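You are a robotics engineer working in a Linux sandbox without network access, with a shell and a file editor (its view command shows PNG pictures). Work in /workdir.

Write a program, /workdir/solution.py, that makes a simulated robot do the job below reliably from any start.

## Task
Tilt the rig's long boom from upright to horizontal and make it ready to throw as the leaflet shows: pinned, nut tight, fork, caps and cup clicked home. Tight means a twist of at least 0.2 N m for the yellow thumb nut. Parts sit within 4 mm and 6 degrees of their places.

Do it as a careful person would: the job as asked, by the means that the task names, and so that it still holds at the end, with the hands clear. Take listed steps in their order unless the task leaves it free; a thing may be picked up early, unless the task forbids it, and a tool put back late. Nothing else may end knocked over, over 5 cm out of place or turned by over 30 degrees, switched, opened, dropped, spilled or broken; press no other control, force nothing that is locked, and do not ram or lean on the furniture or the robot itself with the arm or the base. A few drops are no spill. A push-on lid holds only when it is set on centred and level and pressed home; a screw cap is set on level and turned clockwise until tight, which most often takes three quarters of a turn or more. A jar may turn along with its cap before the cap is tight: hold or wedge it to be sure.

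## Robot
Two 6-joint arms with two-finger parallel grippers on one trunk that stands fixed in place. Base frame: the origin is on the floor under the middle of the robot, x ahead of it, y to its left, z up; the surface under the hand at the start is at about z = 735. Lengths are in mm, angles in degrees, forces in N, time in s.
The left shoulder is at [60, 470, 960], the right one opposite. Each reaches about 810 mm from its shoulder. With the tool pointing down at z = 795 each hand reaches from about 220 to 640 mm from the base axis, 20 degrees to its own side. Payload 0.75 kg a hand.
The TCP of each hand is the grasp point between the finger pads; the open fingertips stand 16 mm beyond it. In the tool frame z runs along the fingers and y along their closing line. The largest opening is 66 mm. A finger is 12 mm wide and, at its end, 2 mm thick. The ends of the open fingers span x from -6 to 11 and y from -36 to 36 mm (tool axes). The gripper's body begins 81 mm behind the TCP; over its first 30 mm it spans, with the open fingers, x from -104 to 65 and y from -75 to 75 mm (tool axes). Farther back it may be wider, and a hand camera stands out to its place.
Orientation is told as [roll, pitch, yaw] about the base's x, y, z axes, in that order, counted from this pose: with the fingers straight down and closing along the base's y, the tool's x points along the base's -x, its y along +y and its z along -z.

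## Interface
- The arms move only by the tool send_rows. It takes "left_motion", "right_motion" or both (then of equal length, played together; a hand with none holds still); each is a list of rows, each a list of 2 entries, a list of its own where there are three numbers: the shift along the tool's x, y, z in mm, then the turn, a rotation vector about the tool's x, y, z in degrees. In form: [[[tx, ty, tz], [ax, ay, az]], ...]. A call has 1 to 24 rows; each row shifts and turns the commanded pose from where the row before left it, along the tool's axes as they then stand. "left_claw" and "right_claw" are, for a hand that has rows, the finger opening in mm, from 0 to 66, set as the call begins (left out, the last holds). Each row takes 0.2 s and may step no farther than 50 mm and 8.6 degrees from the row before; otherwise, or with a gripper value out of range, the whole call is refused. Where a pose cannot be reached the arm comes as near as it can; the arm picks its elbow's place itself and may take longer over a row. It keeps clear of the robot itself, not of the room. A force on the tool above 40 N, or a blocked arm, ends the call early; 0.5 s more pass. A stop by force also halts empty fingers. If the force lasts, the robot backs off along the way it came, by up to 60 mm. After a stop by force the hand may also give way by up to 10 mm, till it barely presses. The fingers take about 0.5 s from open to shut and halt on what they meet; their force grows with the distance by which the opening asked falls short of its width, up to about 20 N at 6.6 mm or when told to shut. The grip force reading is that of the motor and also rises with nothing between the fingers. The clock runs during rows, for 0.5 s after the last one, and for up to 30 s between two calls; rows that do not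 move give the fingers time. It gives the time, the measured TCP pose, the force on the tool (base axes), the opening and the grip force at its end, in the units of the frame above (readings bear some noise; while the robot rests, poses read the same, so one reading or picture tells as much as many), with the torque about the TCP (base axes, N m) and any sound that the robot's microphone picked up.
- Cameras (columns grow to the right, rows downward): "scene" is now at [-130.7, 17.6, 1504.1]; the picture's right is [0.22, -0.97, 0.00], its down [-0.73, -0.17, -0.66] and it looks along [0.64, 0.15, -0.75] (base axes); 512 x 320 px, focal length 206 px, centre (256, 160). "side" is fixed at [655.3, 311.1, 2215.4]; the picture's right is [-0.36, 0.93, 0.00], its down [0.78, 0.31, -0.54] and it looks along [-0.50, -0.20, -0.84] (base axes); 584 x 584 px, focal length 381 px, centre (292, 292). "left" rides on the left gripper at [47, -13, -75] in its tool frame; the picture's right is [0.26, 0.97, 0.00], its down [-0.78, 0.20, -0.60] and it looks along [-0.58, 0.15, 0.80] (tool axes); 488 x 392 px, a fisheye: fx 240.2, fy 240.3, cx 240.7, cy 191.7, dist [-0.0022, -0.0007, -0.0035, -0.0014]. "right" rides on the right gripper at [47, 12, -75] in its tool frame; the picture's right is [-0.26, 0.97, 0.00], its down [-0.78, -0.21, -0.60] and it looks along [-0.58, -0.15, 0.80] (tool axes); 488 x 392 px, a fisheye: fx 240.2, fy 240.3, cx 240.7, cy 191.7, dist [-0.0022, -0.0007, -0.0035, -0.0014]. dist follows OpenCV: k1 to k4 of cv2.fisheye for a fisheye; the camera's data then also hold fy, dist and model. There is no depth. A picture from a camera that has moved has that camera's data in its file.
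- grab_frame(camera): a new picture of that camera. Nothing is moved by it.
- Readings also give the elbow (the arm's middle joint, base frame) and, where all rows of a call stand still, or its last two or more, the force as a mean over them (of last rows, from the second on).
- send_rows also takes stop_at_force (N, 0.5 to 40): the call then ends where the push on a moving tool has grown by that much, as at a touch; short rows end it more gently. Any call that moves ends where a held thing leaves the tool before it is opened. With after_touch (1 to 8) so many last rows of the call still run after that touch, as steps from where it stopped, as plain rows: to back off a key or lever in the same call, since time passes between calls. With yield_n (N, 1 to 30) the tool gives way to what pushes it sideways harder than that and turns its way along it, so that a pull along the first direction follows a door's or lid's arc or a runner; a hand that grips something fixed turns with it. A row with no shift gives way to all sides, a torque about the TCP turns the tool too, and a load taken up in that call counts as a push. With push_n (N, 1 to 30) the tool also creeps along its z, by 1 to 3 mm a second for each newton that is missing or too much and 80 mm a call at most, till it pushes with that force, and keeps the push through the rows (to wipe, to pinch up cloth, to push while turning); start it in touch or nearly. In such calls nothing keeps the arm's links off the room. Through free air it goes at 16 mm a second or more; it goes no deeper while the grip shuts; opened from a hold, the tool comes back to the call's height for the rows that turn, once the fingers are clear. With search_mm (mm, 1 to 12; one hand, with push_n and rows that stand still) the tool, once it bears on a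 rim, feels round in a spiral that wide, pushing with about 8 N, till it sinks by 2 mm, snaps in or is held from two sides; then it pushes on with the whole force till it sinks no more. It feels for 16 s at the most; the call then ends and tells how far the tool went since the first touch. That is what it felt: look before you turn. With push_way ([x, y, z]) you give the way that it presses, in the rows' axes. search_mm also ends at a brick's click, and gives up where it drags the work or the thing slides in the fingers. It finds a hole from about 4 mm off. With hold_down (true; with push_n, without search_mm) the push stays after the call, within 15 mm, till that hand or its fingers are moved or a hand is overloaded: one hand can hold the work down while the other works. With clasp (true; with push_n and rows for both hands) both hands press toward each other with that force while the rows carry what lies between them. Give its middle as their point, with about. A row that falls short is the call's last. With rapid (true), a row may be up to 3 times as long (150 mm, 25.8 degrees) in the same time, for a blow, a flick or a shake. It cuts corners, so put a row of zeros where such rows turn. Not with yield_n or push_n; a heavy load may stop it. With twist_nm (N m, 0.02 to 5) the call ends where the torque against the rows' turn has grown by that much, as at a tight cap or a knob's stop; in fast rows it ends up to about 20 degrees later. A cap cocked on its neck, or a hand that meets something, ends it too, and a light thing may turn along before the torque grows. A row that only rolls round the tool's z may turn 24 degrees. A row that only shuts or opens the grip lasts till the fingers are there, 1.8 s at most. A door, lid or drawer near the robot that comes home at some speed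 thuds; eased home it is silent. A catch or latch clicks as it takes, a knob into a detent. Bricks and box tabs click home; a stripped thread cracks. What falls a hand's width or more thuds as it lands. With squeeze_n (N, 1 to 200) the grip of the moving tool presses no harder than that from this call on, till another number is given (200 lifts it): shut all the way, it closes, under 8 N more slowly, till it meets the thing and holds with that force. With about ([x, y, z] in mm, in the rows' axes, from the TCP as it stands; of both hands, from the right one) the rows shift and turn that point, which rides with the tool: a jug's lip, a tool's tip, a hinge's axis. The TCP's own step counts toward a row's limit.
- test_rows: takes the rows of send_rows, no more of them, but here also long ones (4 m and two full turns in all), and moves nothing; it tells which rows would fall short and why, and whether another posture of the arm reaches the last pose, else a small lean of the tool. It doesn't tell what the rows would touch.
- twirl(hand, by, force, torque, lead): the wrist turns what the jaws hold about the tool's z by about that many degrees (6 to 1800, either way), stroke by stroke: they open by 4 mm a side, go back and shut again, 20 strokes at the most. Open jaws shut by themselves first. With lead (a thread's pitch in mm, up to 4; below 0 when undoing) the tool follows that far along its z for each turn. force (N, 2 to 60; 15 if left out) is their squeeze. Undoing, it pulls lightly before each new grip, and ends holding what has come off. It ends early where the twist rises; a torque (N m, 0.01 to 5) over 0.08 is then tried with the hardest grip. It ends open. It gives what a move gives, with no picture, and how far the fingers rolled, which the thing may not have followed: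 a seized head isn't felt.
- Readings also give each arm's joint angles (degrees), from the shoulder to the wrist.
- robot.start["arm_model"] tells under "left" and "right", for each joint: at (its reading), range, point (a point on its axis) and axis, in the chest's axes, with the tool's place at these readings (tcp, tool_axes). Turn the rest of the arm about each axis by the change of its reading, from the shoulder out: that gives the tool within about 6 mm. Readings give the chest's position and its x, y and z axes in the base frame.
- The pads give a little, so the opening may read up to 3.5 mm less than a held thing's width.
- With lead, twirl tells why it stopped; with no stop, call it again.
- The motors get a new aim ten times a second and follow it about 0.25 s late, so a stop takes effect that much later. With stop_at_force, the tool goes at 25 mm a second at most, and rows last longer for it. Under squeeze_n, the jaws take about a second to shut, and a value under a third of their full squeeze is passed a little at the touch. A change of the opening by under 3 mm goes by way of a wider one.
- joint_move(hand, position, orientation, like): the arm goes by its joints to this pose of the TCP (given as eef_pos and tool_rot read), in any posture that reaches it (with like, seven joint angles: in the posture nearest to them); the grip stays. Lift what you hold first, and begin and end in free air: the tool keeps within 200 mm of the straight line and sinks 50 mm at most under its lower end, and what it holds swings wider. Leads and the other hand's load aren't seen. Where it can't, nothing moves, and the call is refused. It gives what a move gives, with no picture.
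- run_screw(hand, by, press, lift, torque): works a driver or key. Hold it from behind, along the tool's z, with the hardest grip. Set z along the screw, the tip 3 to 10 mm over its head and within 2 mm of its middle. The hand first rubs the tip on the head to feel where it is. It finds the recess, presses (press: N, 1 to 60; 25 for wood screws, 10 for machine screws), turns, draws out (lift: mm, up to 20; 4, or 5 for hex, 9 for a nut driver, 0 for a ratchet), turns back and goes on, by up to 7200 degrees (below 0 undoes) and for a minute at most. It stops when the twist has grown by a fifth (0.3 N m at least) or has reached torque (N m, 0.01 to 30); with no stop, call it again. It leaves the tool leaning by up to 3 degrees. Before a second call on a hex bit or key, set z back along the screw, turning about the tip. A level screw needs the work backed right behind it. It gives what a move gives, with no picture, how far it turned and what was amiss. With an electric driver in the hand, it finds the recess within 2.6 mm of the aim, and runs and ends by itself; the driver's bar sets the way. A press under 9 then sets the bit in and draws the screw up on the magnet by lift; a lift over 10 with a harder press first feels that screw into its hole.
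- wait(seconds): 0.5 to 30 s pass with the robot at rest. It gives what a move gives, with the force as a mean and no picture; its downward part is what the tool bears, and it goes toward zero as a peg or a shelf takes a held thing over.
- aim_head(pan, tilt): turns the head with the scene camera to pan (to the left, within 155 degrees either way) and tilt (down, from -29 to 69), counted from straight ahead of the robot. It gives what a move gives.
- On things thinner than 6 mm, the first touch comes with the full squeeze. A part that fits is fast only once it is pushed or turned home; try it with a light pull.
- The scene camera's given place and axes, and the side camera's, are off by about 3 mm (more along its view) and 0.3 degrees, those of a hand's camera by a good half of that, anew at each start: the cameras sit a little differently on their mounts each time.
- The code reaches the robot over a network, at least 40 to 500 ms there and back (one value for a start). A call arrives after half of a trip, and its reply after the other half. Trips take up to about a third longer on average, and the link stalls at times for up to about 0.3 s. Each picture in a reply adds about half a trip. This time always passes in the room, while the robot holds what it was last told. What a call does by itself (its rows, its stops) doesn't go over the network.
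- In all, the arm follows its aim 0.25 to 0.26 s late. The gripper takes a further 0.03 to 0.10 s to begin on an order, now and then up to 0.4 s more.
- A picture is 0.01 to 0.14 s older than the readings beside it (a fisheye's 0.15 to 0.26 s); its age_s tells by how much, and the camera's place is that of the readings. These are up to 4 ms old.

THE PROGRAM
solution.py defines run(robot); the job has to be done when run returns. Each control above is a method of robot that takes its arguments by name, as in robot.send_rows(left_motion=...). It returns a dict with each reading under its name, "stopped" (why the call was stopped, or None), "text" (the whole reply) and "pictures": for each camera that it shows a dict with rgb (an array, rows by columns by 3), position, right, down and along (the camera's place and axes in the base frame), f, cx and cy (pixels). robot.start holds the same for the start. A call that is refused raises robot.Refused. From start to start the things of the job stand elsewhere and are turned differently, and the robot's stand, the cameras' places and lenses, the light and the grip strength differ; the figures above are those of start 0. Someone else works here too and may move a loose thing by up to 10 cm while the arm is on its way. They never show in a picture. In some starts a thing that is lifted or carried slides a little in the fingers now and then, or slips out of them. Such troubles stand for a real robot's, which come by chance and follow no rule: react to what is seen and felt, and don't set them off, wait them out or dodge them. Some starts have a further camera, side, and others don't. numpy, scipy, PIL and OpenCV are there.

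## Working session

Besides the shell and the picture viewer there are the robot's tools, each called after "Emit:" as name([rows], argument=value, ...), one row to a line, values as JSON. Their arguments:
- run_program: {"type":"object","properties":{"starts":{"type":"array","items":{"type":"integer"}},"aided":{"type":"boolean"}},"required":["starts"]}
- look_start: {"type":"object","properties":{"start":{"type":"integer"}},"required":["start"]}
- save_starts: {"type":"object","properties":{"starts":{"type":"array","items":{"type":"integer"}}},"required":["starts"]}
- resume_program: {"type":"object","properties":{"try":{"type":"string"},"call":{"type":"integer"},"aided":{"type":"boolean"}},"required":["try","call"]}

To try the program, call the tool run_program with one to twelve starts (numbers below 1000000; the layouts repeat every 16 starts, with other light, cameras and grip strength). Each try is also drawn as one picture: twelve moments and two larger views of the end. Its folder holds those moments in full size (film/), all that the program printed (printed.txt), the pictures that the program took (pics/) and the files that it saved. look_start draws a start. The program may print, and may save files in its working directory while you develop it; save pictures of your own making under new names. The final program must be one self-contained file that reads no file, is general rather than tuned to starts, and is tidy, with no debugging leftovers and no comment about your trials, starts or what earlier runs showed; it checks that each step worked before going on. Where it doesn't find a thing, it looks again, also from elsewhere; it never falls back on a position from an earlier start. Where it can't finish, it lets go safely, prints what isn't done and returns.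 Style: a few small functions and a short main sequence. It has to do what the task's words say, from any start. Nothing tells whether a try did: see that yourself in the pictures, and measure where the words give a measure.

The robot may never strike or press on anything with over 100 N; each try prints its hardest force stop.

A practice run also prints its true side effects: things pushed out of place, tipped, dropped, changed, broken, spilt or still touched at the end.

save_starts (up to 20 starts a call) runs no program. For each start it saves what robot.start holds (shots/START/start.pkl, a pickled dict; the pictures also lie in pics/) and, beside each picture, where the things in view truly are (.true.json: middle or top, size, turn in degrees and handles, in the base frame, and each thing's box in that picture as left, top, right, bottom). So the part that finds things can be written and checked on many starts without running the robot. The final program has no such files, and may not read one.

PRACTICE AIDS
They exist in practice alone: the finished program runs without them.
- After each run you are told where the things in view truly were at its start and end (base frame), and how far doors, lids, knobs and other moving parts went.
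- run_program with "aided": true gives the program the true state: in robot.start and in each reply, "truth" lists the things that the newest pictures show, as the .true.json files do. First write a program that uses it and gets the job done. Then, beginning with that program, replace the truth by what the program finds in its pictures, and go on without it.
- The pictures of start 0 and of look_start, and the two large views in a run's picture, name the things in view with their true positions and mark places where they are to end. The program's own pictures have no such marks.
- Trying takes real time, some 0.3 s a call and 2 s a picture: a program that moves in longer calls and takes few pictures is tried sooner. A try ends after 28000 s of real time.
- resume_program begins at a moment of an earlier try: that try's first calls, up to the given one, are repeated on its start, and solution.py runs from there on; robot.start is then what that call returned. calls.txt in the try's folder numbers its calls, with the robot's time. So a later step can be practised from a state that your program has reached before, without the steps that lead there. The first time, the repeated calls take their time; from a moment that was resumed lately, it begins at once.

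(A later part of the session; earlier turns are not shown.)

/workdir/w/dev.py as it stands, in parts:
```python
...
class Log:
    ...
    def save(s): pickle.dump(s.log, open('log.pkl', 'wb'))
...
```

Emit:
run_program(starts=[80,81,82,83,84,85,86,87,88,92,93,94])

```text
start 80: the program ran to its end; ended at 1609 s after 872 calls; force stops 0; side effects: none; picture: runs/032_start80/film.png
truly, at the start (base frame, mm): trigger pin middle [543.0, -321.0, 744.0], turned -45.0 degrees; boom extension middle [346.0, -175.0, 744.0], turned 34.0 degrees; throwing ball middle [413.0, -18.0, 761.0], turned -84.0 degrees; counterweight disc middle [484.0, -135.0, 741.0], turned 76.0 degrees; counterweight disc middle [477.0, 223.0, 741.0], turned 48.0 degrees; counterweight disc middle [336.0, 130.0, 741.0], turned -116.0 degrees; fork post middle [541.0, -173.0, 790.0], turned 99.0 degrees; locking cap middle [406.0, 251.0, 742.0], turned -78.0 degrees; locking cap middle [383.0, 203.0, 742.0], turned -135.0 degrees; ball cup middle [317.0, -13.0, 747.0], turned -176.0 degrees; yellow thumb nut middle [434.0, 134.0, 742.0], turned 129.0 degrees; rig boom middle [509.0, 49.0, 875.0], turned to 55.0 degrees (shut -8.0, open 58.0); red plug middle [455.0, -528.0, 742.0], turned -90.0 degrees
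truly, at the end (base frame, mm): trigger pin middle [502.0, -25.0, 846.0], turned -89.0 degrees; boom extension middle [508.0, -141.0, 854.0], turned -91.0 degrees; throwing ball middle [506.0, -207.0, 896.0], turned -124.0 degrees; counterweight disc middle [509.0, 141.0, 873.0], turned -97.0 degrees; counterweight disc middle [509.0, 141.0, 861.0], turned 78.0 degrees; counterweight disc middle [509.0, 140.0, 849.0], turned -24.0 degrees; fork post middle [509.0, -25.0, 801.0], turned 91.0 degrees; locking cap middle [509.0, -109.0, 861.0], turned -65.0 degrees; ball cup middle [506.0, -207.0, 868.0], turned 145.0 degrees; yellow thumb nut middle [509.0, 141.0, 886.0], turned -3.0 degrees; headlamp middle [382.0, 579.0, 750.0], turned -80.0 degrees; red lead middle [353.0, -580.0, 738.0]; drive motor middle [451.0, 511.0, 752.0], turned -84.0 degrees; receiver block middle [378.0, 645.0, 746.0], turned -86.0 degrees; red plug middle [455.0, -528.0, 742.0], turned -90.0 degrees; red plug middle [455.0, -632.0, 742.0], turned -90.0 degrees
truly, parts that move: rig boom turns from -8 (shut) to 58 (open) degrees: 55 at the start, -0.3 to 55 on the way, 1 at the end
The boom is ready to throw.

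start 81: the program ran to its end; ended at 1287 s after 815 calls; force stops 0; side effects: none; picture: runs/032_start81/film.png
truly, at the start (base frame, mm): trigger pin middle [451.0, -122.0, 744.0], turned 5.0 degrees; boom extension middle [326.0, -171.0, 744.0], turned -80.0 degrees; throwing ball middle [316.0, -439.0, 761.0], turned 59.0 degrees; counterweight disc middle [413.0, 73.0, 741.0], turned -61.0 degrees; counterweight disc middle [329.0, 50.0, 741.0], turned 159.0 degrees; counterweight disc middle [494.0, 285.0, 741.0], turned -101.0 degrees; fork post middle [478.0, -208.0, 790.0], turned 18.0 degrees; locking cap middle [425.0, 9.0, 742.0], turned 90.0 degrees; locking cap middle [400.0, -99.0, 742.0], turned -155.0 degrees; ball cup middle [422.0, 164.0, 747.0], turned 83.0 degrees; yellow thumb nut middle [313.0, 277.0, 742.0], turned 28.0 degrees; rig boom middle [509.0, 49.0, 875.0], turned to 55.0 degrees (shut -8.0, open 58.0)
truly, at the end (base frame, mm): trigger pin middle [502.0, -25.0, 846.0], turned -91.0 degrees; boom extension middle [508.0, -141.0, 854.0], turned -91.0 degrees; throwing ball middle [506.0, -207.0, 896.0], turned 165.0 degrees; counterweight disc middle [508.0, 141.0, 873.0], turned -160.0 degrees; counterweight disc middle [509.0, 141.0, 861.0], turned -124.0 degrees; counterweight disc middle [510.0, 140.0, 849.0], turned -18.0 degrees; fork post middle [509.0, -25.0, 801.0], turned -91.0 degrees; ball cup middle [506.0, -207.0, 868.0], turned -61.0 degrees; yellow thumb nut middle [509.0, 141.0, 886.0], turned 76.0 degrees; headlamp middle [382.0, 579.0, 750.0], turned -80.0 degrees; red lead middle [353.0, -580.0, 738.0]; drive motor middle [451.0, 511.0, 752.0], turned -84.0 degrees; receiver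 block middle [378.0, 645.0, 746.0], turned -86.0 degrees; red plug middle [455.0, -528.0, 742.0], turned -90.0 degrees; red plug middle [455.0, -632.0, 742.0], turned -90.0 degrees; green cargo ball middle [563.0, 478.0, 769.0], turned 90.0 degrees
truly, parts that move: rig boom turns from -8 (shut) to 58 (open) degrees: 55 at the start, -0.2 to 55.6 on the way, 1 at the end
The boom is ready to throw.

start 82: the program ran to its end; ended at 1396 s after 905 calls; force stops 0; side effects: none; picture: runs/032_start82/film.png
truly, at the start (base frame, mm): trigger pin middle [395.0, -105.0, 744.0], turned 163.0 degrees; boom extension middle [410.0, -382.0, 744.0], turned -52.0 degrees; throwing ball middle [353.0, -181.0, 761.0], turned 94.0 degrees; counterweight disc middle [459.0, 294.0, 741.0], turned -3.0 degrees; counterweight disc middle [603.0, 317.0, 741.0], turned -108.0 degrees; counterweight disc middle [465.0, 173.0, 741.0], turned -71.0 degrees; fork post middle [518.0, -79.0, 790.0], turned -67.0 degrees; locking cap middle [449.0, -5.0, 742.0], turned -161.0 degrees; ball cup middle [485.0, 59.0, 747.0], turned -137.0 degrees; yellow thumb nut middle [356.0, 102.0, 742.0], turned 49.0 degrees; rig boom middle [559.0, 99.0, 875.0], turned to 55.0 degrees (shut -8.0, open 58.0)
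truly, at the end (base frame, mm): trigger pin middle [552.0, 25.0, 846.0], turned -90.0 degrees; boom extension middle [558.0, -91.0, 854.0], turned -91.0 degrees; throwing ball middle [556.0, -156.0, 897.0], turned -89.0 degrees; counterweight disc middle [558.0, 190.0, 849.0], turned 106.0 degrees; counterweight disc middle [558.0, 190.0, 861.0], turned -103.0 degrees; counterweight disc middle [559.0, 191.0, 873.0], turned -166.0 degrees; fork post middle [559.0, 25.0, 801.0], turned 89.0 degrees; ball cup middle [557.0, -157.0, 868.0], turned -86.0 degrees; yellow thumb nut middle [559.0, 191.0, 886.0], turned 101.0 degrees; red lead middle [403.0, -530.0, 738.0]; headlamp middle [432.0, 629.0, 750.0], turned -80.0 degrees; drive motor middle [501.0, 561.0, 752.0], turned -84.0 degrees; red plug middle [505.0, -478.0, 742.0], turned -91.0 degrees; receiver block middle [428.0, 695.0, 746.0], turned -86.0 degrees; red plug middle [505.0, -582.0, 742.0], turned -90.0 degrees; blue plug middle [507.0, -648.0, 742.0], turned -90.0 degrees
truly, parts that move: rig boom turns from -8 (shut) to 58 (open) degrees: 55 at the start, -0.2 to 55 on the way, 1 at the end
Mishap: the ball is not where it was.
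The boom is ready to throw.

start 83: the program ran to its end; ended at 1505 s after 832 calls; force stops 0; side effects: none; picture: runs/032_start83/film.png
truly, at the start (base frame, mm): trigger pin middle [308.0, -15.0, 744.0], turned -88.0 degrees; boom extension middle [290.0, -155.0, 744.0], turned -101.0 degrees; throwing ball middle [324.0, 151.0, 761.0], turned -171.0 degrees; counterweight disc middle [368.0, 51.0, 741.0], turned 36.0 degrees; counterweight disc middle [298.0, 334.0, 741.0], turned -163.0 degrees; counterweight disc middle [433.0, 366.0, 741.0], turned -53.0 degrees; fork post middle [363.0, -31.0, 790.0], turned 3.0 degrees; locking cap middle [402.0, 291.0, 742.0], turned 43.0 degrees; locking cap middle [440.0, 26.0, 742.0], turned -25.0 degrees; ball cup middle [388.0, -324.0, 747.0], turned 167.0 degrees; yellow thumb nut middle [526.0, 233.0, 742.0], turned 151.0 degrees; rig boom middle [459.0, 199.0, 875.0], turned to 55.0 degrees (shut -8.0, open 58.0); green cargo ball middle [513.0, 628.0, 769.0], turned 90.0 degrees; boom leaflet middle [681.0, 205.0, 868.0], turned -86.0 degrees; drive motor middle [401.0, 662.0, 752.0], turned -84.0 degrees; rack post middle [583.0, 641.0, 833.0], turned -90.0 degrees
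truly, at the end (base frame, mm): trigger pin middle [452.0, 125.0, 846.0], turned -90.0 degrees; boom extension middle [458.0, 9.0, 854.0], turned -91.0 degrees; throwing ball middle [457.0, -57.0, 896.0], turned 45.0 degrees; counterweight disc middle [460.0, 291.0, 873.0], turned -68.0 degrees; counterweight disc middle [459.0, 291.0, 849.0], turned -120.0 degrees; counterweight disc middle [458.0, 291.0, 861.0], turned -65.0 degrees; fork post middle [459.0, 125.0, 801.0], turned 89.0 degrees; locking cap middle [459.0, 42.0, 861.0], turned -59.0 degrees; locking cap middle [459.0, 78.0, 861.0], turned 161.0 degrees; ball cup middle [457.0, -57.0, 867.0], turned -14.0 degrees; yellow thumb nut middle [459.0, 291.0, 886.0], turned -90.0 degrees; red lead middle [303.0, -430.0, 738.0]; red plug middle [405.0, -482.0, 742.0], turned -90.0 degrees; blue plug middle [407.0, -548.0, 742.0], turned -90.0 degrees; red plug middle [405.0, -378.0, 742.0], turned -90.0 degrees; drive motor middle [401.0, 662.0, 752.0], turned -84.0 degrees
truly, parts that move: rig boom turns from -8 (shut) to 58 (open) degrees: 55 at the start, -0.2 to 55 on the way, 1 at the end
The boom is ready to throw.

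start 84: the program ran to its end; ended at 1454 s after 837 calls; force stops 0; side effects: none; picture: runs/032_start84/film.png
truly, at the start (base frame, mm): trigger pin middle [409.0, -181.0, 744.0], turned -161.0 degrees; boom extension middle [298.0, -64.0, 744.0], turned 69.0 degrees; throwing ball middle [463.0, -412.0, 761.0], turned 90.0 degrees; counterweight disc middle [253.0, 82.0, 741.0], turned 77.0 degrees; counterweight disc middle [404.0, 321.0, 741.0], turned 114.0 degrees; counterweight disc middle [282.0, 302.0, 741.0], turned 59.0 degrees; fork post middle [534.0, -122.0, 790.0], turned -121.0 degrees; locking cap middle [266.0, 173.0, 742.0], turned -64.0 degrees; locking cap middle [402.0, -25.0, 742.0], turned -158.0 degrees; ball cup middle [339.0, 96.0, 747.0], turned 114.0 degrees; yellow thumb nut middle [366.0, 164.0, 742.0], turned -179.0 degrees; rig boom middle [459.0, 99.0, 875.0], turned to 55.0 degrees (shut -8.0, open 58.0)
truly, at the end (base frame, mm): trigger pin middle [451.0, 25.0, 846.0], turned -90.0 degrees; boom extension middle [459.0, -91.0, 854.0], turned -90.0 degrees; throwing ball middle [458.0, -157.0, 896.0], turned -88.0 degrees; counterweight disc middle [459.0, 191.0, 873.0], turned -178.0 degrees; counterweight disc middle [459.0, 191.0, 849.0], turned 165.0 degrees; counterweight disc middle [459.0, 190.0, 861.0], turned 155.0 degrees; fork post middle [459.0, 25.0, 801.0], turned -90.0 degrees; locking cap middle [459.0, -59.0, 861.0], turned -13.0 degrees; ball cup middle [458.0, -158.0, 868.0], turned 173.0 degrees; yellow thumb nut middle [459.0, 191.0, 886.0], turned -60.0 degrees; red lead middle [303.0, -530.0, 738.0]; drive motor middle [401.0, 561.0, 752.0], turned -84.0 degrees;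 headlamp middle [332.0, 629.0, 750.0], turned -80.0 degrees; red plug middle [405.0, -478.0, 742.0], turned -90.0 degrees; red plug middle [405.0, -582.0, 742.0], turned -90.0 degrees; receiver block middle [328.0, 695.0, 746.0], turned -86.0 degrees
truly, parts that move: rig boom turns from -8 (shut) to 58 (open) degrees: 55 at the start, -0.2 to 55 on the way, 1 at the end
The boom is ready to throw.

start 85: the program ran to its end; ended at 1449 s after 937 calls; force stops 0; side effects: none; picture: runs/032_start85/film.png
truly, at the start (base frame, mm): trigger pin middle [485.0, 131.0, 744.0], turned -164.0 degrees; boom extension middle [357.0, -134.0, 744.0], turned -85.0 degrees; throwing ball middle [514.0, -102.0, 761.0], turned -137.0 degrees; counterweight disc middle [435.0, 328.0, 741.0], turned 118.0 degrees; counterweight disc middle [379.0, 199.0, 741.0], turned 14.0 degrees; counterweight disc middle [449.0, 418.0, 741.0], turned 117.0 degrees; fork post middle [458.0, -173.0, 798.0], turned -172.0 degrees; locking cap middle [486.0, 190.0, 742.0], turned 31.0 degrees; locking cap middle [490.0, 27.0, 742.0], turned 24.0 degrees; ball cup middle [436.0, 17.0, 747.0], turned 102.0 degrees; yellow thumb nut middle [533.0, 272.0, 742.0], turned -40.0 degrees; rig boom middle [559.0, 149.0, 875.0], turned to 55.0 degrees (shut -8.0, open 58.0); red plug middle [505.0, -428.0, 742.0], turned -90.0 degrees
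truly, at the end (base frame, mm): trigger pin middle [552.0, 75.0, 846.0], turned -91.0 degrees; boom extension middle [558.0, -41.0, 854.0], turned -91.0 degrees; throwing ball middle [556.0, -107.0, 896.0], turned -70.0 degrees; counterweight disc middle [559.0, 241.0, 861.0], turned -124.0 degrees; counterweight disc middle [560.0, 240.0, 849.0], turned 113.0 degrees; counterweight disc middle [559.0, 241.0, 873.0], turned -143.0 degrees; fork post middle [559.0, 75.0, 801.0], turned 89.0 degrees; locking cap middle [559.0, 27.0, 861.0], turned 61.0 degrees; ball cup middle [557.0, -107.0, 868.0], turned 167.0 degrees; yellow thumb nut middle [559.0, 241.0, 886.0], turned 53.0 degrees; red lead middle [403.0, -480.0, 738.0]; headlamp middle [432.0, 679.0, 750.0], turned -80.0 degrees; drive motor middle [501.0, 611.0, 752.0], turned -84.0 degrees; red plug middle [505.0, -532.0, 742.0], turned -90.0 degrees; red plug middle [505.0, -428.0, 742.0], turned -90.0 degrees; blue plug middle [507.0, -598.0, 742.0], turned -90.0 degrees
truly, parts that move: rig boom turns from -8 (shut) to 58 (open) degrees: 55 at the start, -0.3 to 55 on the way, 1 at the end
Mishap: the left arm stopped: stopped in row 7 (left hand): the held thing left the tool; the commanded pose is now the measured one.
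The boom is ready to throw.

start 86: the program ran to its end; ended at 1859 s after 1101 calls; force stops 0; side effects: none; picture: runs/032_start86/film.png
truly, at the start (base frame, mm): trigger pin middle [458.0, -155.0, 744.0], turned 173.0 degrees; boom extension middle [316.0, -178.0, 744.0], turned -69.0 degrees; throwing ball middle [542.0, -76.0, 769.0], turned 110.0 degrees; counterweight disc middle [326.0, -23.0, 741.0], turned -3.0 degrees; counterweight disc middle [420.0, 152.0, 741.0], turned -25.0 degrees; counterweight disc middle [358.0, 311.0, 741.0], turned 112.0 degrees; fork post middle [412.0, 6.0, 790.0], turned 45.0 degrees; locking cap middle [323.0, -290.0, 742.0], turned 66.0 degrees; ball cup middle [306.0, 62.0, 747.0], turned 153.0 degrees; yellow thumb nut middle [400.0, 225.0, 742.0], turned -59.0 degrees; rig boom middle [509.0, 49.0, 875.0], turned to 55.0 degrees (shut -8.0, open 58.0)
truly, at the end (base frame, mm): trigger pin middle [501.0, -25.0, 846.0], turned -90.0 degrees; boom extension middle [508.0, -141.0, 854.0], turned -91.0 degrees; throwing ball middle [507.0, -207.0, 896.0], turned 173.0 degrees; counterweight disc middle [510.0, 141.0, 849.0], turned 48.0 degrees; counterweight disc middle [508.0, 141.0, 873.0], turned -146.0 degrees; counterweight disc middle [508.0, 140.0, 861.0], turned -169.0 degrees; fork post middle [509.0, -25.0, 801.0], turned 90.0 degrees; ball cup middle [507.0, -207.0, 868.0], turned 105.0 degrees; yellow thumb nut middle [509.0, 141.0, 886.0], turned 108.0 degrees; headlamp middle [382.0, 579.0, 750.0], turned -80.0 degrees; red lead middle [353.0, -580.0, 738.0]; drive motor middle [451.0, 511.0, 752.0], turned -84.0 degrees; receiver block middle [378.0, 645.0, 746.0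], turned -86.0 degrees; red plug middle [455.0, -528.0, 742.0], turned -90.0 degrees; red plug middle [455.0, -632.0, 742.0], turned -90.0 degrees; green cargo ball middle [563.0, 478.0, 769.0], turned 50.0 degrees
truly, parts that move: rig boom turns from -8 (shut) to 58 (open) degrees: 55 at the start, -0.3 to 55 on the way, 1 at the end
Mishap: the extension has moved.
Mishap: the nut does not go in.
The boom is ready to throw.

start 87: the program ran to its end; ended at 1373 s after 803 calls; force stops 1, the hardest at 45 N; side effects: none; picture: runs/032_start87/film.png
truly, at the start (base frame, mm): trigger pin middle [448.0, -56.0, 744.0], turned -130.0 degrees; boom extension middle [316.0, -229.0, 744.0], turned -115.0 degrees; throwing ball middle [562.0, -186.0, 761.0], turned -49.0 degrees; counterweight disc middle [303.0, 254.0, 741.0], turned -173.0 degrees; counterweight disc middle [341.0, -35.0, 741.0], turned -153.0 degrees; counterweight disc middle [366.0, 361.0, 741.0], turned 59.0 degrees; fork post middle [542.0, -118.0, 790.0], turned 61.0 degrees; locking cap middle [439.0, 231.0, 742.0], turned 62.0 degrees; locking cap middle [278.0, 63.0, 742.0], turned 97.0 degrees; ball cup middle [556.0, -354.0, 747.0], turned 173.0 degrees; yellow thumb nut middle [417.0, 172.0, 742.0], turned 167.0 degrees; rig boom middle [509.0, 99.0, 875.0], turned to 55.0 degrees (shut -8.0, open 58.0)
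truly, at the end (base frame, mm): trigger pin middle [502.0, 25.0, 846.0], turned -90.0 degrees; boom extension middle [508.0, -91.0, 854.0], turned -90.0 degrees; throwing ball middle [507.0, -157.0, 896.0], turned -151.0 degrees; counterweight disc middle [509.0, 190.0, 861.0], turned 75.0 degrees; counterweight disc middle [508.0, 190.0, 849.0], turned -156.0 degrees; counterweight disc middle [508.0, 191.0, 873.0], turned 126.0 degrees; fork post middle [509.0, 25.0, 801.0], turned 90.0 degrees; ball cup middle [508.0, -157.0, 868.0], turned -77.0 degrees; yellow thumb nut middle [509.0, 191.0, 886.0], turned -56.0 degrees; red lead middle [353.0, -530.0, 738.0]; headlamp middle [382.0, 629.0, 750.0], turned -80.0 degrees; drive motor middle [451.0, 562.0, 752.0], turned -84.0 degrees; red plug middle [455.0, -478.0, 742.0], turned -90.0 degrees; red plug middle [455.0, -582.0, 742.0], turned -90.0 degrees; receiver block middle [378.0, 695.0, 746.0], turned -86.0 degrees; blue plug middle [457.0, -648.0, 742.0], turned -90.0 degrees
truly, parts that move: rig boom turns from -8 (shut) to 58 (open) degrees: 55 at the start, -0.2 to 55 on the way, 1 at the end
The boom is ready to throw.

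start 88: the program ran to its end; ended at 1505 s after 840 calls; force stops 0; side effects: none; picture: runs/032_start88/film.png
truly, at the start (base frame, mm): trigger pin middle [458.0, -335.0, 744.0], turned 71.0 degrees; boom extension middle [273.0, -196.0, 744.0], turned -94.0 degrees; throwing ball middle [408.0, -225.0, 761.0], turned 49.0 degrees; counterweight disc middle [388.0, 149.0, 741.0], turned 31.0 degrees; counterweight disc middle [382.0, 25.0, 741.0], turned 131.0 degrees; counterweight disc middle [553.0, 329.0, 741.0], turned 122.0 degrees; fork post middle [381.0, -54.0, 790.0], turned 143.0 degrees; locking cap middle [380.0, 310.0, 742.0], turned -48.0 degrees; locking cap middle [526.0, -50.0, 742.0], turned 100.0 degrees; ball cup middle [284.0, 72.0, 747.0], turned -129.0 degrees; yellow thumb nut middle [407.0, 360.0, 742.0], turned 38.0 degrees; rig boom middle [459.0, 99.0, 875.0], turned to 55.0 degrees (shut -8.0, open 58.0)
truly, at the end (base frame, mm): trigger pin middle [452.0, 25.0, 846.0], turned -90.0 degrees; boom extension middle [458.0, -91.0, 854.0], turned -90.0 degrees; throwing ball middle [458.0, -157.0, 896.0], turned 126.0 degrees; counterweight disc middle [460.0, 191.0, 861.0], turned -105.0 degrees; counterweight disc middle [458.0, 191.0, 873.0], turned -52.0 degrees; counterweight disc middle [459.0, 191.0, 849.0], turned 135.0 degrees; fork post middle [459.0, 25.0, 801.0], turned -90.0 degrees; locking cap middle [459.0, -59.0, 861.0], turned 52.0 degrees; locking cap middle [459.0, -23.0, 861.0], turned 67.0 degrees; ball cup middle [458.0, -158.0, 868.0], turned 118.0 degrees; yellow thumb nut middle [459.0, 191.0, 886.0], turned 10.0 degrees; red lead middle [303.0, -530.0, 738.0]; drive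 motor middle [401.0, 561.0, 752.0], turned -84.0 degrees; headlamp middle [332.0, 629.0, 750.0], turned -80.0 degrees; red plug middle [405.0, -478.0, 742.0], turned -90.0 degrees; red plug middle [405.0, -582.0, 742.0], turned -90.0 degrees
truly, parts that move: rig boom turns from -8 (shut) to 58 (open) degrees: 55 at the start, -0.2 to 55 on the way, 1 at the end
The boom is ready to throw.

start 92: the program ran to its end; ended at 1485 s after 955 calls; force stops 0; side effects: none; picture: runs/032_start92/film.png
truly, at the start (base frame, mm): trigger pin middle [444.0, -22.0, 744.0], turned -5.0 degrees; boom extension middle [368.0, -137.0, 744.0], turned -117.0 degrees; throwing ball middle [611.0, -384.0, 761.0], turned -104.0 degrees; counterweight disc middle [335.0, 61.0, 741.0], turned 157.0 degrees; counterweight disc middle [318.0, 241.0, 741.0], turned -38.0 degrees; counterweight disc middle [403.0, 190.0, 741.0], turned 166.0 degrees; fork post middle [528.0, -287.0, 790.0], turned 28.0 degrees; locking cap middle [453.0, 115.0, 742.0], turned 163.0 degrees; locking cap middle [432.0, 51.0, 742.0], turned 143.0 degrees; ball cup middle [539.0, -206.0, 747.0], turned -103.0 degrees; yellow thumb nut middle [480.0, 256.0, 742.0], turned -169.0 degrees; rig boom middle [509.0, 49.0, 875.0], turned to 55.0 degrees (shut -8.0, open 58.0); drive motor middle [451.0, 511.0, 752.0], turned -84.0 degrees; green cargo ball middle [563.0, 478.0, 769.0], turned 90.0 degrees; boom leaflet middle [735.0, 44.0, 868.0], turned -74.0 degrees; rack post middle [633.0, 491.0, 833.0], turned -90.0 degrees
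truly, at the end (base frame, mm): trigger pin middle [501.0, -25.0, 846.0], turned -91.0 degrees; boom extension middle [508.0, -141.0, 854.0], turned -91.0 degrees; throwing ball middle [506.0, -207.0, 896.0], turned 136.0 degrees; counterweight disc middle [508.0, 140.0, 849.0], turned -155.0 degrees; counterweight disc middle [509.0, 140.0, 861.0], turned 32.0 degrees; counterweight disc middle [509.0, 140.0, 873.0], turned -169.0 degrees; fork post middle [509.0, -25.0, 801.0], turned 89.0 degrees; ball cup middle [506.0, -208.0, 868.0], turned 153.0 degrees; yellow thumb nut middle [509.0, 141.0, 886.0], turned -116.0 degrees; headlamp middle [382.0, 579.0, 750.0], turned -80.0 degrees; red lead middle [353.0, -580.0, 738.0]; drive motor middle [451.0, 511.0, 752.0], turned -84.0 degrees; receiver block middle [378.0, 645.0, 746.0], turned -86.0 degrees; red plug middle [455.0, -528.0, 742.0], turned -90.0 degrees; red plug middle [455.0, -632.0, 742.0], turned -90.0 degrees; green cargo ball middle [563.0, 478.0, 769.0], turned 90.0 degrees
truly, parts that move: rig boom turns from -8 (shut) to 58 (open) degrees: 55 at the start, -0.3 to 55 on the way, 1 at the end
Mishap: the cup has moved.
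Mishap: the cup is not on the rig.
Mishap: the cup has moved.
Mishap: the cup has moved.
The boom is ready to throw.

start 93: the program ran to its end; ended at 1166 s after 863 calls; force stops 0; side effects: none; picture: runs/032_start93/film.png
truly, at the start (base frame, mm): trigger pin middle [344.0, -179.0, 744.0], turned -92.0 degrees; boom extension middle [256.0, -227.0, 744.0], turned 78.0 degrees; throwing ball middle [437.0, -81.0, 769.0], turned -86.0 degrees; counterweight disc middle [412.0, 228.0, 741.0], turned -47.0 degrees; counterweight disc middle [259.0, 46.0, 741.0], turned 86.0 degrees; counterweight disc middle [324.0, 136.0, 741.0], turned -134.0 degrees; fork post middle [441.0, -317.0, 790.0], turned 100.0 degrees; locking cap middle [388.0, 159.0, 742.0], turned -73.0 degrees; locking cap middle [524.0, -174.0, 742.0], turned -66.0 degrees; ball cup middle [444.0, -403.0, 747.0], turned 99.0 degrees; yellow thumb nut middle [497.0, 165.0, 742.0], turned -17.0 degrees; rig boom middle [459.0, 49.0, 875.0], turned to 55.0 degrees (shut -8.0, open 58.0); boom leaflet middle [667.0, 3.0, 868.0], turned -94.0 degrees; red plug middle [405.0, -528.0, 742.0], turned -90.0 degrees
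truly, at the end (base frame, mm): trigger pin middle [451.0, 70.0, 859.0], turned 116.0 degrees; boom extension middle [459.0, -27.0, 1026.0], turned -91.0 degrees; throwing ball middle [437.0, -81.0, 769.0], turned -86.0 degrees; counterweight disc middle [459.0, 133.0, 793.0], turned -19.0 degrees; counterweight disc middle [459.0, 143.0, 800.0], turned -15.0 degrees; counterweight disc middle [459.0, 123.0, 787.0], turned -146.0 degrees; fork post middle [460.0, 37.0, 829.0], turned 90.0 degrees; locking cap middle [459.0, -3.0, 1003.0], turned 152.0 degrees; ball cup middle [458.0, -51.0, 1089.0], turned -13.0 degrees; yellow thumb nut middle [421.0, 269.0, 742.0], turned 83.0 degrees; headlamp middle [332.0, 579.0, 750.0], turned -80.0 degrees; red lead middle [303.0, -580.0, 738.0]; drive motor middle [401.0, 511.0, 752.0], turned -84.0 degrees; red plug middle [405.0, -528.0, 742.0], turned -90.0 degrees; receiver block middle [328.0, 645.0, 746.0], turned -86.0 degrees; red plug middle [405.0, -632.0, 742.0], turned -90.0 degrees
truly, parts that move: rig boom turns from -8 (shut) to 58 (open) degrees: 55 at the start, -0.2 to 58 on the way, 58 at the end
Mishap: the nut is not on the rig.
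Mishap: the joint is not between the fingers.
Mishap: the joint is not between the fingers.
Mishap: the joint is not between the fingers.
Mishap: the joint is not between the fingers.
Mishap: the joint is not between the fingers.
Mishap: the joint is not between the fingers.
Mishap: the joint is not between the fingers.
Mishap: the joint is not between the fingers.
Mishap: the joint is not between the fingers.
Mishap: the joint is not between the fingers.
Not done: click every part home, fit the nut, tighten the nut, fit the ball.

start 94: the program ran to its end; ended at 1612 s after 983 calls; force stops 0; side effects: none; picture: runs/032_start94/film.png
truly, at the start (base frame, mm): trigger pin middle [522.0, -180.0, 744.0], turned -30.0 degrees; boom extension middle [417.0, -336.0, 744.0], turned -25.0 degrees; throwing ball middle [512.0, 36.0, 769.0], turned -77.0 degrees; counterweight disc middle [610.0, -25.0, 741.0], turned -42.0 degrees; counterweight disc middle [379.0, 21.0, 741.0], turned 99.0 degrees; counterweight disc middle [359.0, 135.0, 741.0], turned 157.0 degrees; fork post middle [290.0, -73.0, 790.0], turned 57.0 degrees; locking cap middle [340.0, 195.0, 742.0], turned -29.0 degrees; locking cap middle [471.0, -49.0, 742.0], turned -123.0 degrees; ball cup middle [592.0, -159.0, 747.0], turned -73.0 degrees; yellow thumb nut middle [402.0, 321.0, 742.0], turned -171.0 degrees; rig boom middle [509.0, 149.0, 875.0], turned to 55.0 degrees (shut -8.0, open 58.0); red plug middle [455.0, -428.0, 742.0], turned -90.0 degrees; red lead middle [353.0, -480.0, 738.0]
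truly, at the end (base frame, mm): trigger pin middle [501.0, 75.0, 846.0], turned -93.0 degrees; boom extension middle [509.0, -41.0, 854.0], turned -90.0 degrees; throwing ball middle [509.0, -107.0, 896.0], turned -2.0 degrees; counterweight disc middle [510.0, 240.0, 873.0], turned 2.0 degrees; counterweight disc middle [509.0, 240.0, 861.0], turned 100.0 degrees; counterweight disc middle [509.0, 241.0, 849.0], turned 155.0 degrees; fork post middle [509.0, 75.0, 801.0], turned 87.0 degrees; ball cup middle [509.0, -108.0, 868.0], turned -76.0 degrees; yellow thumb nut middle [509.0, 241.0, 886.0], turned 157.0 degrees; red lead middle [353.0, -480.0, 738.0]; red plug middle [455.0, -532.0, 742.0], turned -90.0 degrees; drive motor middle [451.0, 611.0, 752.0], turned -84.0 degrees; headlamp middle [382.0, 679.0, 750.0], turned -80.0 degrees; red plug middle [455.0, -428.0, 742.0], turned -90.0 degrees; blue plug middle [457.0, -598.0, 742.0], turned -90.0 degrees; receiver block middle [378.0, 745.0, 746.0], turned -86.0 degrees
truly, parts that move: rig boom turns from -8 (shut) to 58 (open) degrees: 55 at the start, -0.2 to 55 on the way, 1 at the end
Mishap: the cap was hemmed in.
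Mishap: the cap is out of reach.
Mishap: the cap is out of reach.
Mishap: the cap is out of reach.
Mishap: the cap is out of reach.
Mishap: the cap is out of reach.
Mishap: the cap is out of reach.
The boom is ready to throw.
```

```bash
cd /workdir/runs; for f in 031_*/trace.txt; do echo "${f:0:11}" $(sed -n '/##### mount nut/,/##### tighten/p' $f | grep 'feel\|^    n\|glide\|refit nut' | awk '/feel/{s=$0;next}{s=s" "$0}END{print s}' | sed 's/n \[[^]]*\]//g; s/rot \[[^]]*\]//g' | tr -s ' '); done | cut -c1-700; ls 032_start93 032_start93/pics | tail -40 | tr '\n' ' '
```

```text
031_start33
031_start41 feel 94 [ 0. 0.2 1. -0.7 -1.9 -0.2] 12/983 12/984 glide 7.5 [ 1.9 -1.2 -12.1] [ -0.8 -0.7 -12.1] -1 [ -0.9 -0.4 -10.2] 0 [-0.8 0. -8.5] 3 [-0. 0.1 -8.1] 2 [ 0.6 -0.1 -6.5] 2 [ 0.9 -0.1 -5.7] 3 [ 0.5 -0.4 -3.7] 2 [ 0.5 -0.4 -2.3] 0 [-0.1 -0.3 -1.4] -0 glide -> True glide 0.8 [-0. -0. -1.5] [-0.3 0.3 -1.3] 3 glide -> True refit nut [ 0.2 -0.2 -1.4 0.3 0.1 -0. ] 0.62 1.00 12
031_start44 feel 69 [-0.3 0.2 1. -0. -0.5 0. ] 11/596 11/603 glide 7.5 [ 0.8 -0.1 -16.9] [ 0.2 0.5 -13.8] 4 [ 0.2 -0.4 -11. ] 2 [-0.3 -0.4 -6.2] 1 [-0.7 -0.2 -6.2] 1 [-0.5 -0.1 -5.2] 1 [-0.6 0.3 -4.4] 2 [-0.7 0.5 -4.4] 3 [-1. 0.7 -4.6] 3 [-1.8 1.1 -5. ] 5 [ 0. 0.4 -3.9] 2 [ 0.9 -0.4 -2.1] 4 [ 0.6 -0.9 -0.6] 2 glide -> True glide 0.8 [-0. -0. -0.6] glide -> True refit nut [-0.1 -0.1 -1. 0.2 0.1 -0. ] 0.37 1.00 6
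031_start45 feel 83 [-0.9 0.1 2. 0.1 -0.4 0. ] 1/-962 1/-903 glide 7.5 [ -0.1 -0.5 -15.9] [ 0.1 -0.7 -13.1] 4 [ 0.2 -0.9 -9.8] 3 [ 0.2 -0.3 -8.6] 4 [ 0.5 0. -5. ] 3 [-0.1 0.3 -4.2] 3 [ 0.1 0.4 -3. ] 2 glide -> True glide 0.8 [ 0. -0.1 -3. ] [-0.1 0. 0.5] 2 glide -> True refit nut [-0.1 -0.4 -0.4 -0.6 0.7 -0. ] 0.63 1.00 10
031_start47 feel 73 [-1.5 0.5 1.3 -0.9 -2.9 -0. ] 11/1433 13/1458 glide 7.5 [ 0.6 0.7 -15.8] [ 0.3 0.7 -11.8] 2 [-0. -0.6 -9. ] 0 [-0.4 -0.6 -8.1] 0 [-0.3 -0.7 -6.6] -0 [-0.5 -0.5 -6.4] 1 [-0.7 0.3 -5.6] -1 [-0.9 0.5 -5.4] 2 [-0.6 0.5 -5.1] 1 [-0.2 0. -3.4] 3 [-0.3 -0.1 -1.1] 2 glide -> True glide 0.8 [ 0. -0. -1.1] glide -> True refit nut [ 0.6 0.4 -1. 1.2 -0.9 -0. ] 0.92 1.00 20
031_start51 feel 86 [-1.2 0.4 2.5 -0.1 -1.4 -0.1] 10/1346 15/1335 glide 7.5 [ -0.5 0.3 -15.7] [ 0.1 -0.3 -11. ] 3 [ 0.4 -0.5 -8.1] 4 [ 0.3 -0.5 -5.3] 3 [-0.2 0.6 -4.3] 2 [-0.6 -0.4 -2.4] 3 [-0.5 -0.4 -2. ] 3 glide -> True glide 0.8 [ 0. -0. -2.] [ 0.1 -0.2 -1.9] 3 [-0.4 -0.1 -0.4] 2 glide -> True refit nut [ 0.8 -0.2 -0.7 -0.3 -0.8 0. ] 0.91 1.00 19
031_start55 feel 96 [ 0.2 0. 0.8 -1.4 -0.5 -0.4] 15/984 15/1003 glide 7.5 [ 1.4 -0.8 -15.5] [ 1.4 -0.5 -10.2] 2 [ 1.5 -0.6 -8. ] 1 [-1.7 1.5 -8.7] -2 [-0.6 0.9 -8.9] -1 [-0.3 0.2 -9.2] -1 [-0.4 -0.3 -8.1] 2 [ 0.1 -0.6 -5.4] 2 [-0.4 0.3 -5.4] 2 [-0.2 0.2 -4.5] 1 [ 0.2 0.1 -2.9] 1 glide -> True glide 0.8 [ 0. -0. -2.9] [-0.2 0.1 -2.4] 3 [-0.4 -0. -2.3] 0 [ 0.2 -0.3 -0.1] 1 glide -> True refit nut [-0.2 0. -1. 0. -0.1 -0. ] 0.75 1.00 14
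031_start56 feel 69 [-1.3 0.4 1.9 -0. -1.8 0. ] 16/1509 18/1534 glide 7.5 [ -1. -0.8 -14.6] [ 0.4 -0.6 -10.2] 3 [ 0.7 0.4 -7.7] 3 [ 0.7 0.4 -7.5] 2 [ 0.3 0.6 -7.2] 3 [-0.3 -0.5 -6.8] 3 [-0.2 -0.6 -6.5] 1 [ 0. -0.7 -6.2] 3 [-0.1 -0.3 -4.8] 4 [-0.6 -0.3 -3.5] 4 [-0.4 -0.1 -2.8] 4 glide -> True glide 0.8 [ 0. -0. -2.8] [-0.1 -0. -1.4] 3 [-0.4 0. 0.5] 2 glide -> True refit nut [ 0.6 0.2 -0.8 0.6 -0.6 -0. ] 0.93 1.00 21
031_start58 feel 79 [-0.3 0.2 0.8 -0.5 -0.5 -0.1] 12/1089 13/1097 glide 7.5 [ -0.1 -1. -15.7] [ 0.4 -0.2 -11.9] 4 [-0.1 -0. -8.6] 3 [-0.3 0.3 -7.1] 2 [-0.2 0.3 -6.7] 2 [ 0.1 0.3 -6.2] 3 [ 0. -0.3 -4.5] 3 [ 0.3 0.1 -2. ] 2 glide -> True glide 0.8 [-0. -0. -2.] [-0.1 0.2 -0.3] 6 glide -> True refit nut [ 0. -0.3 -1. 0.4 -0. -0. ] 0.97 1.00 21
031_start59 feel 89 [-0.6 0.3 1.4 0. -1.4 -0. ] 12/993 13/1006 glide 7.5 [ 1.3 0.4 -12.7] [ 1. 0.5 -8.2] 2 [ 0.5 0.5 -7.8] 3 [ 0.6 0.2 -7.3] 3 [ 0.7 0. -6.9] 2 [ 0.2 -1. -5.9] 3 [-0.2 -0.9 -5.3] 3 [-0.4 -0.1 -3.2] 2 [-0.8 0.1 -2.5] 2 [-0.8 0.2 -2.1] 2 [-0.4 0.2 -1.7] 2 glide -> True glide 0.8 [ 0. -0. -1.6] [ 0.5 -0.2 -0.2] 2 glide -> True refit nut [-0.2 -0.1 -1. 0.6 0.1 0. ] 0.56 1.00 9
031_start68 feel 92 [-1.3 0.7 1.9 -1.5 -2.3 0.1] 13/1458 15/1480 glide 7.5 [ 0.6 -0.5 -15.6] [ 0.7 -0.4 -11.1] 1 [ 0.1 -0.2 -9.3] 2 [-0.1 -0.1 -7.7] 1 [-1.4 0.5 -7.6] 3 [-0. -0.2 -5. ] 2 [-0.2 -0.2 -3.9] 2 [-0.3 0.2 -2.6] 3 glide -> True glide 0.8 [ 0. -0. -2.6] [ 0.4 -0.1 -0.7] 3 glide -> True refit nut [ 0.5 0. -0.7 0.3 -0.6 -0. ] 0.85 1.00 17
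031_start70 feel 81 [-0.3 0.2 0.7 -1.3 -0.8 -0.4] 15/878 16/883 glide 7.5 [ 1.3 0.5 -10.3] [ 1.3 0.6 -8.9] 2 [ 0.6 -0.9 -7.5] 3 [-0.4 -1. -7.9] -2 [-0.5 -0.9 -7.9] 1 [-0.5 -0.8 -7.8] 1 [ 0.1 -0. -7.8] 1 [-0.6 0.4 -7.5] 2 [ 1. -0.7 -3.6] 3 [ 1.2 -0.7 -2.9] 3 [ 1. -0.6 -2.1] 2 glide -> True glide 0.8 [-0. -0. -2.1] [-0.2 -0. -1.6] 1 [-0.2 -0. -1.4] 1 [-0.6 0.4 -0.3] 3 glide -> True refit nut [-0.1 -0.1 -1.1 -0.1 -0. -0. ] 0.90 1.00 19
764_right.json 764_right.png 767_right.json 767_right.png 779_right.json 779_right.png 783_right.json 783_right.png 796_right.json 796_right.png 799_right.json 799_right.png 812_right.json 812_right.png 815_right.json 815_right.png 828_right.json 828_right.png 831_right.json 831_right.png 843_right.json 843_right.png 846_right.json 846_right.png 859_right.json 859_right.png 862_right.json 862_right.png 875_right.json 875_right.png 878_right.json 878_right.png 890_right.json 890_right.png 893_right.json 893_right.png 905_right.json 905_right.png 908_right.json 908_right.png 
```

View /workdir/runs/032_start93/film.png

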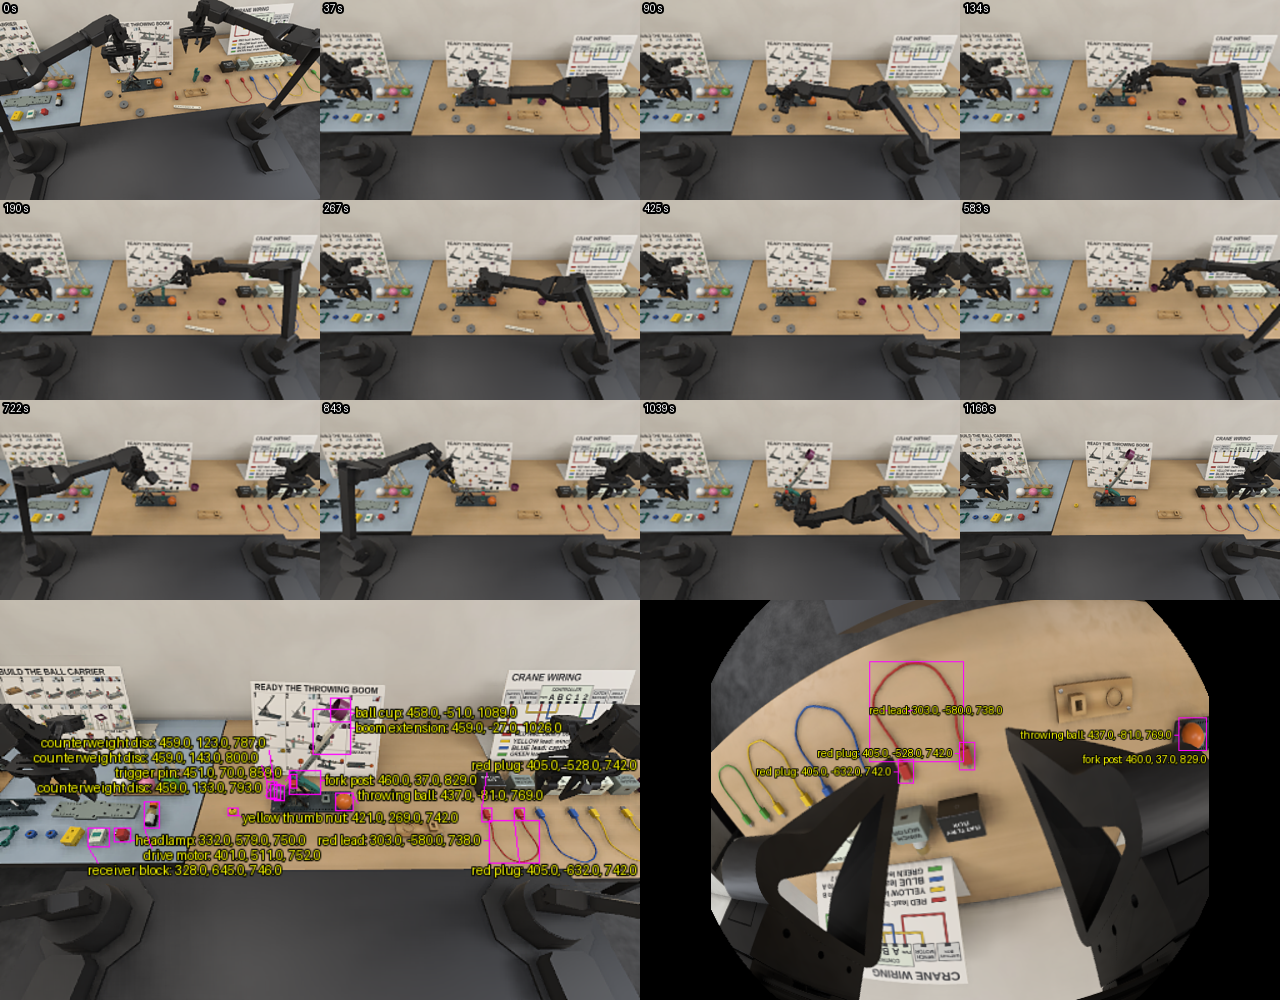

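```bash
cd /workdir/runs/032_start93; ls pics | grep png | tail -50 | head -32 | tr '\n' ' '; awk '$2>780 && $2<930' calls.txt | awk '{printf "%s:%s:%s ",$1,$2,substr($4,1,4)}'; cat > /tmp/mo.py <<'E'
import sys,glob,numpy as np
from PIL import Image,ImageDraw
d,a,b,cols,sc=sys.argv[1],int(sys.argv[2]),int(sys.argv[3]),int(sys.argv[4]),float(sys.argv[5])
fs=[f for f in sorted(glob.glob(f'/workdir/runs/{d}/pics/*.png'),key=lambda f:int(f.split('/')[-1].split('_')[0])) if a<=int(f.split('/')[-1].split('_')[0])<=b]
w,h=int(488*sc),int(392*sc); M=Image.new('RGB',(w*cols,h*-(-len(fs)//cols)))
for k,f in enumerate(fs):
    im=Image.open(f).convert('RGB').rotate(180).resize((w,h)); ImageDraw.Draw(im).text((3,3),f.split('/')[-1],fill='red'); M.paste(im,(k%cols*w,k//cols*h))
M.save('/tmp/m.png')
E
```

```text
489_left.png 492_left.png 504_left.png 508_left.png 530_left.png 534_left.png 537_left.png 551_left.png 555_left.png 572_left.png 578_left.png 581_left.png 594_left.png 598_left.png 615_left.png 619_left.png 623_left.png 634_left.png 638_left.png 656_left.png 660_left.png 674_left.png 678_left.png 693_left.png 698_left.png 716_left.png 720_left.png 735_left.png 739_left.png 758_left.png 764_right.png 767_right.png 542:780.8:join 543:781.9:wait 544:782.0:grab 545:783.8:send 546:785.4:send 547:786.5:wait 548:786.6:grab 549:788.0:send 550:789.0:send 551:790.0:send 552:791.0:send 553:792.0:send 554:793.0:send 555:794.0:send 556:795.0:send 557:796.0:send 558:797.0:send 559:798.0:send 560:799.0:send 561:800.9:send 562:801.8:join 563:802.8:wait 564:802.9:grab 565:804.7:send 566:806.3:send 567:807.4:wait 568:807.5:grab 569:809.4:send 570:811.0:send 571:812.1:wait 572:812.2:grab 573:813.6:send 574:814.6:send 575:815.6:send 576:816.6:send 577:817.6:send 578:818.6:send 579:819.6:send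 580:821.6:send 581:822.4:join 582:823.5:wait 583:823.6:grab 584:825.3:send 585:826.9:send 586:828.0:wait 587:828.1:grab 588:829.5:send 589:830.5:send 590:831.5:send 591:832.5:send 592:833.5:send 593:834.4:send 594:835.4:send 595:836.4:send 596:837.4:send 597:838.4:send 598:839.4:send 599:840.4:send 600:841.4:send 601:843.4:send 602:844.2:join 603:845.3:wait 604:845.4:grab 605:847.2:send 606:848.8:send 607:849.9:wait 608:850.0:grab 609:851.4:send 610:852.4:send 611:853.4:send 612:854.4:send 613:855.4:send 614:856.4:send 615:857.4:send 616:858.4:send 617:859.4:send 618:860.4:send 619:862.4:send 620:863.2:join 621:864.3:wait 622:864.4:grab 623:866.1:send 624:867.5:send 625:868.6:wait 626:868.7:grab 627:870.1:send 628:871.0:send 629:872.0:send 630:873.0:send 631:874.0:send 632:875.0:send 633:876.0:send 634:877.0:send 635:878.0:send 636:879.0:send 637:880.0:send 638:882.0:send 639:882.8:join 640:883.9:wait 641:884.0:grab 642:886.0:send 643:887.6:send 644:888.7:wait 645:888.8:grab 646:890.1:send 647:891.1:send 648:892.1:send 649:893.1:send 650:894.1:send 651:895.1:send 652:896.1:send 653:897.1:send 654:898.1:send 655:899.1:send 656:900.1:send 657:901.1:send 658:902.1:send 659:903.1:send 660:905.1:send 661:905.9:join 662:907.0:wait 663:907.1:grab 664:909.2:send 665:910.8:send 666:911.9:wait 667:912.0:grab 668:913.3:send 669:914.3:send 670:915.3:send 671:916.3:send 672:917.3:send 673:918.3:send 674:919.3:send 675:920.3:send 676:921.3:send 677:922.3:send 678:923.3:send 679:924.9:send 680:925.7:join 681:926.8:wait 682:926.9:grab 683:928.6:send 
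```

```bash
cd /workdir/runs/032_start93; python - <<'E'
from PIL import Image,ImageDraw
import numpy as np
ns=[555,572,578,581,594,598,615,623,638,660,678,698,720,739,758]
M=Image.new('RGB',(5*390,3*390))
for k,n in enumerate(ns):
    im=Image.open(f'pics/{n}_left.png').convert('RGB').rotate(180)
    im=(im.crop((180,180,310,310)) if n!=758 else im.crop((48,0,440,392))).resize((390,390),Image.BICUBIC); ImageDraw.Draw(im).text((3,3),str(n),fill='red'); M.paste(im,(k%5*390,k//5*390))
M.save('/tmp/m.png')
E
```

```text
(no output)
```

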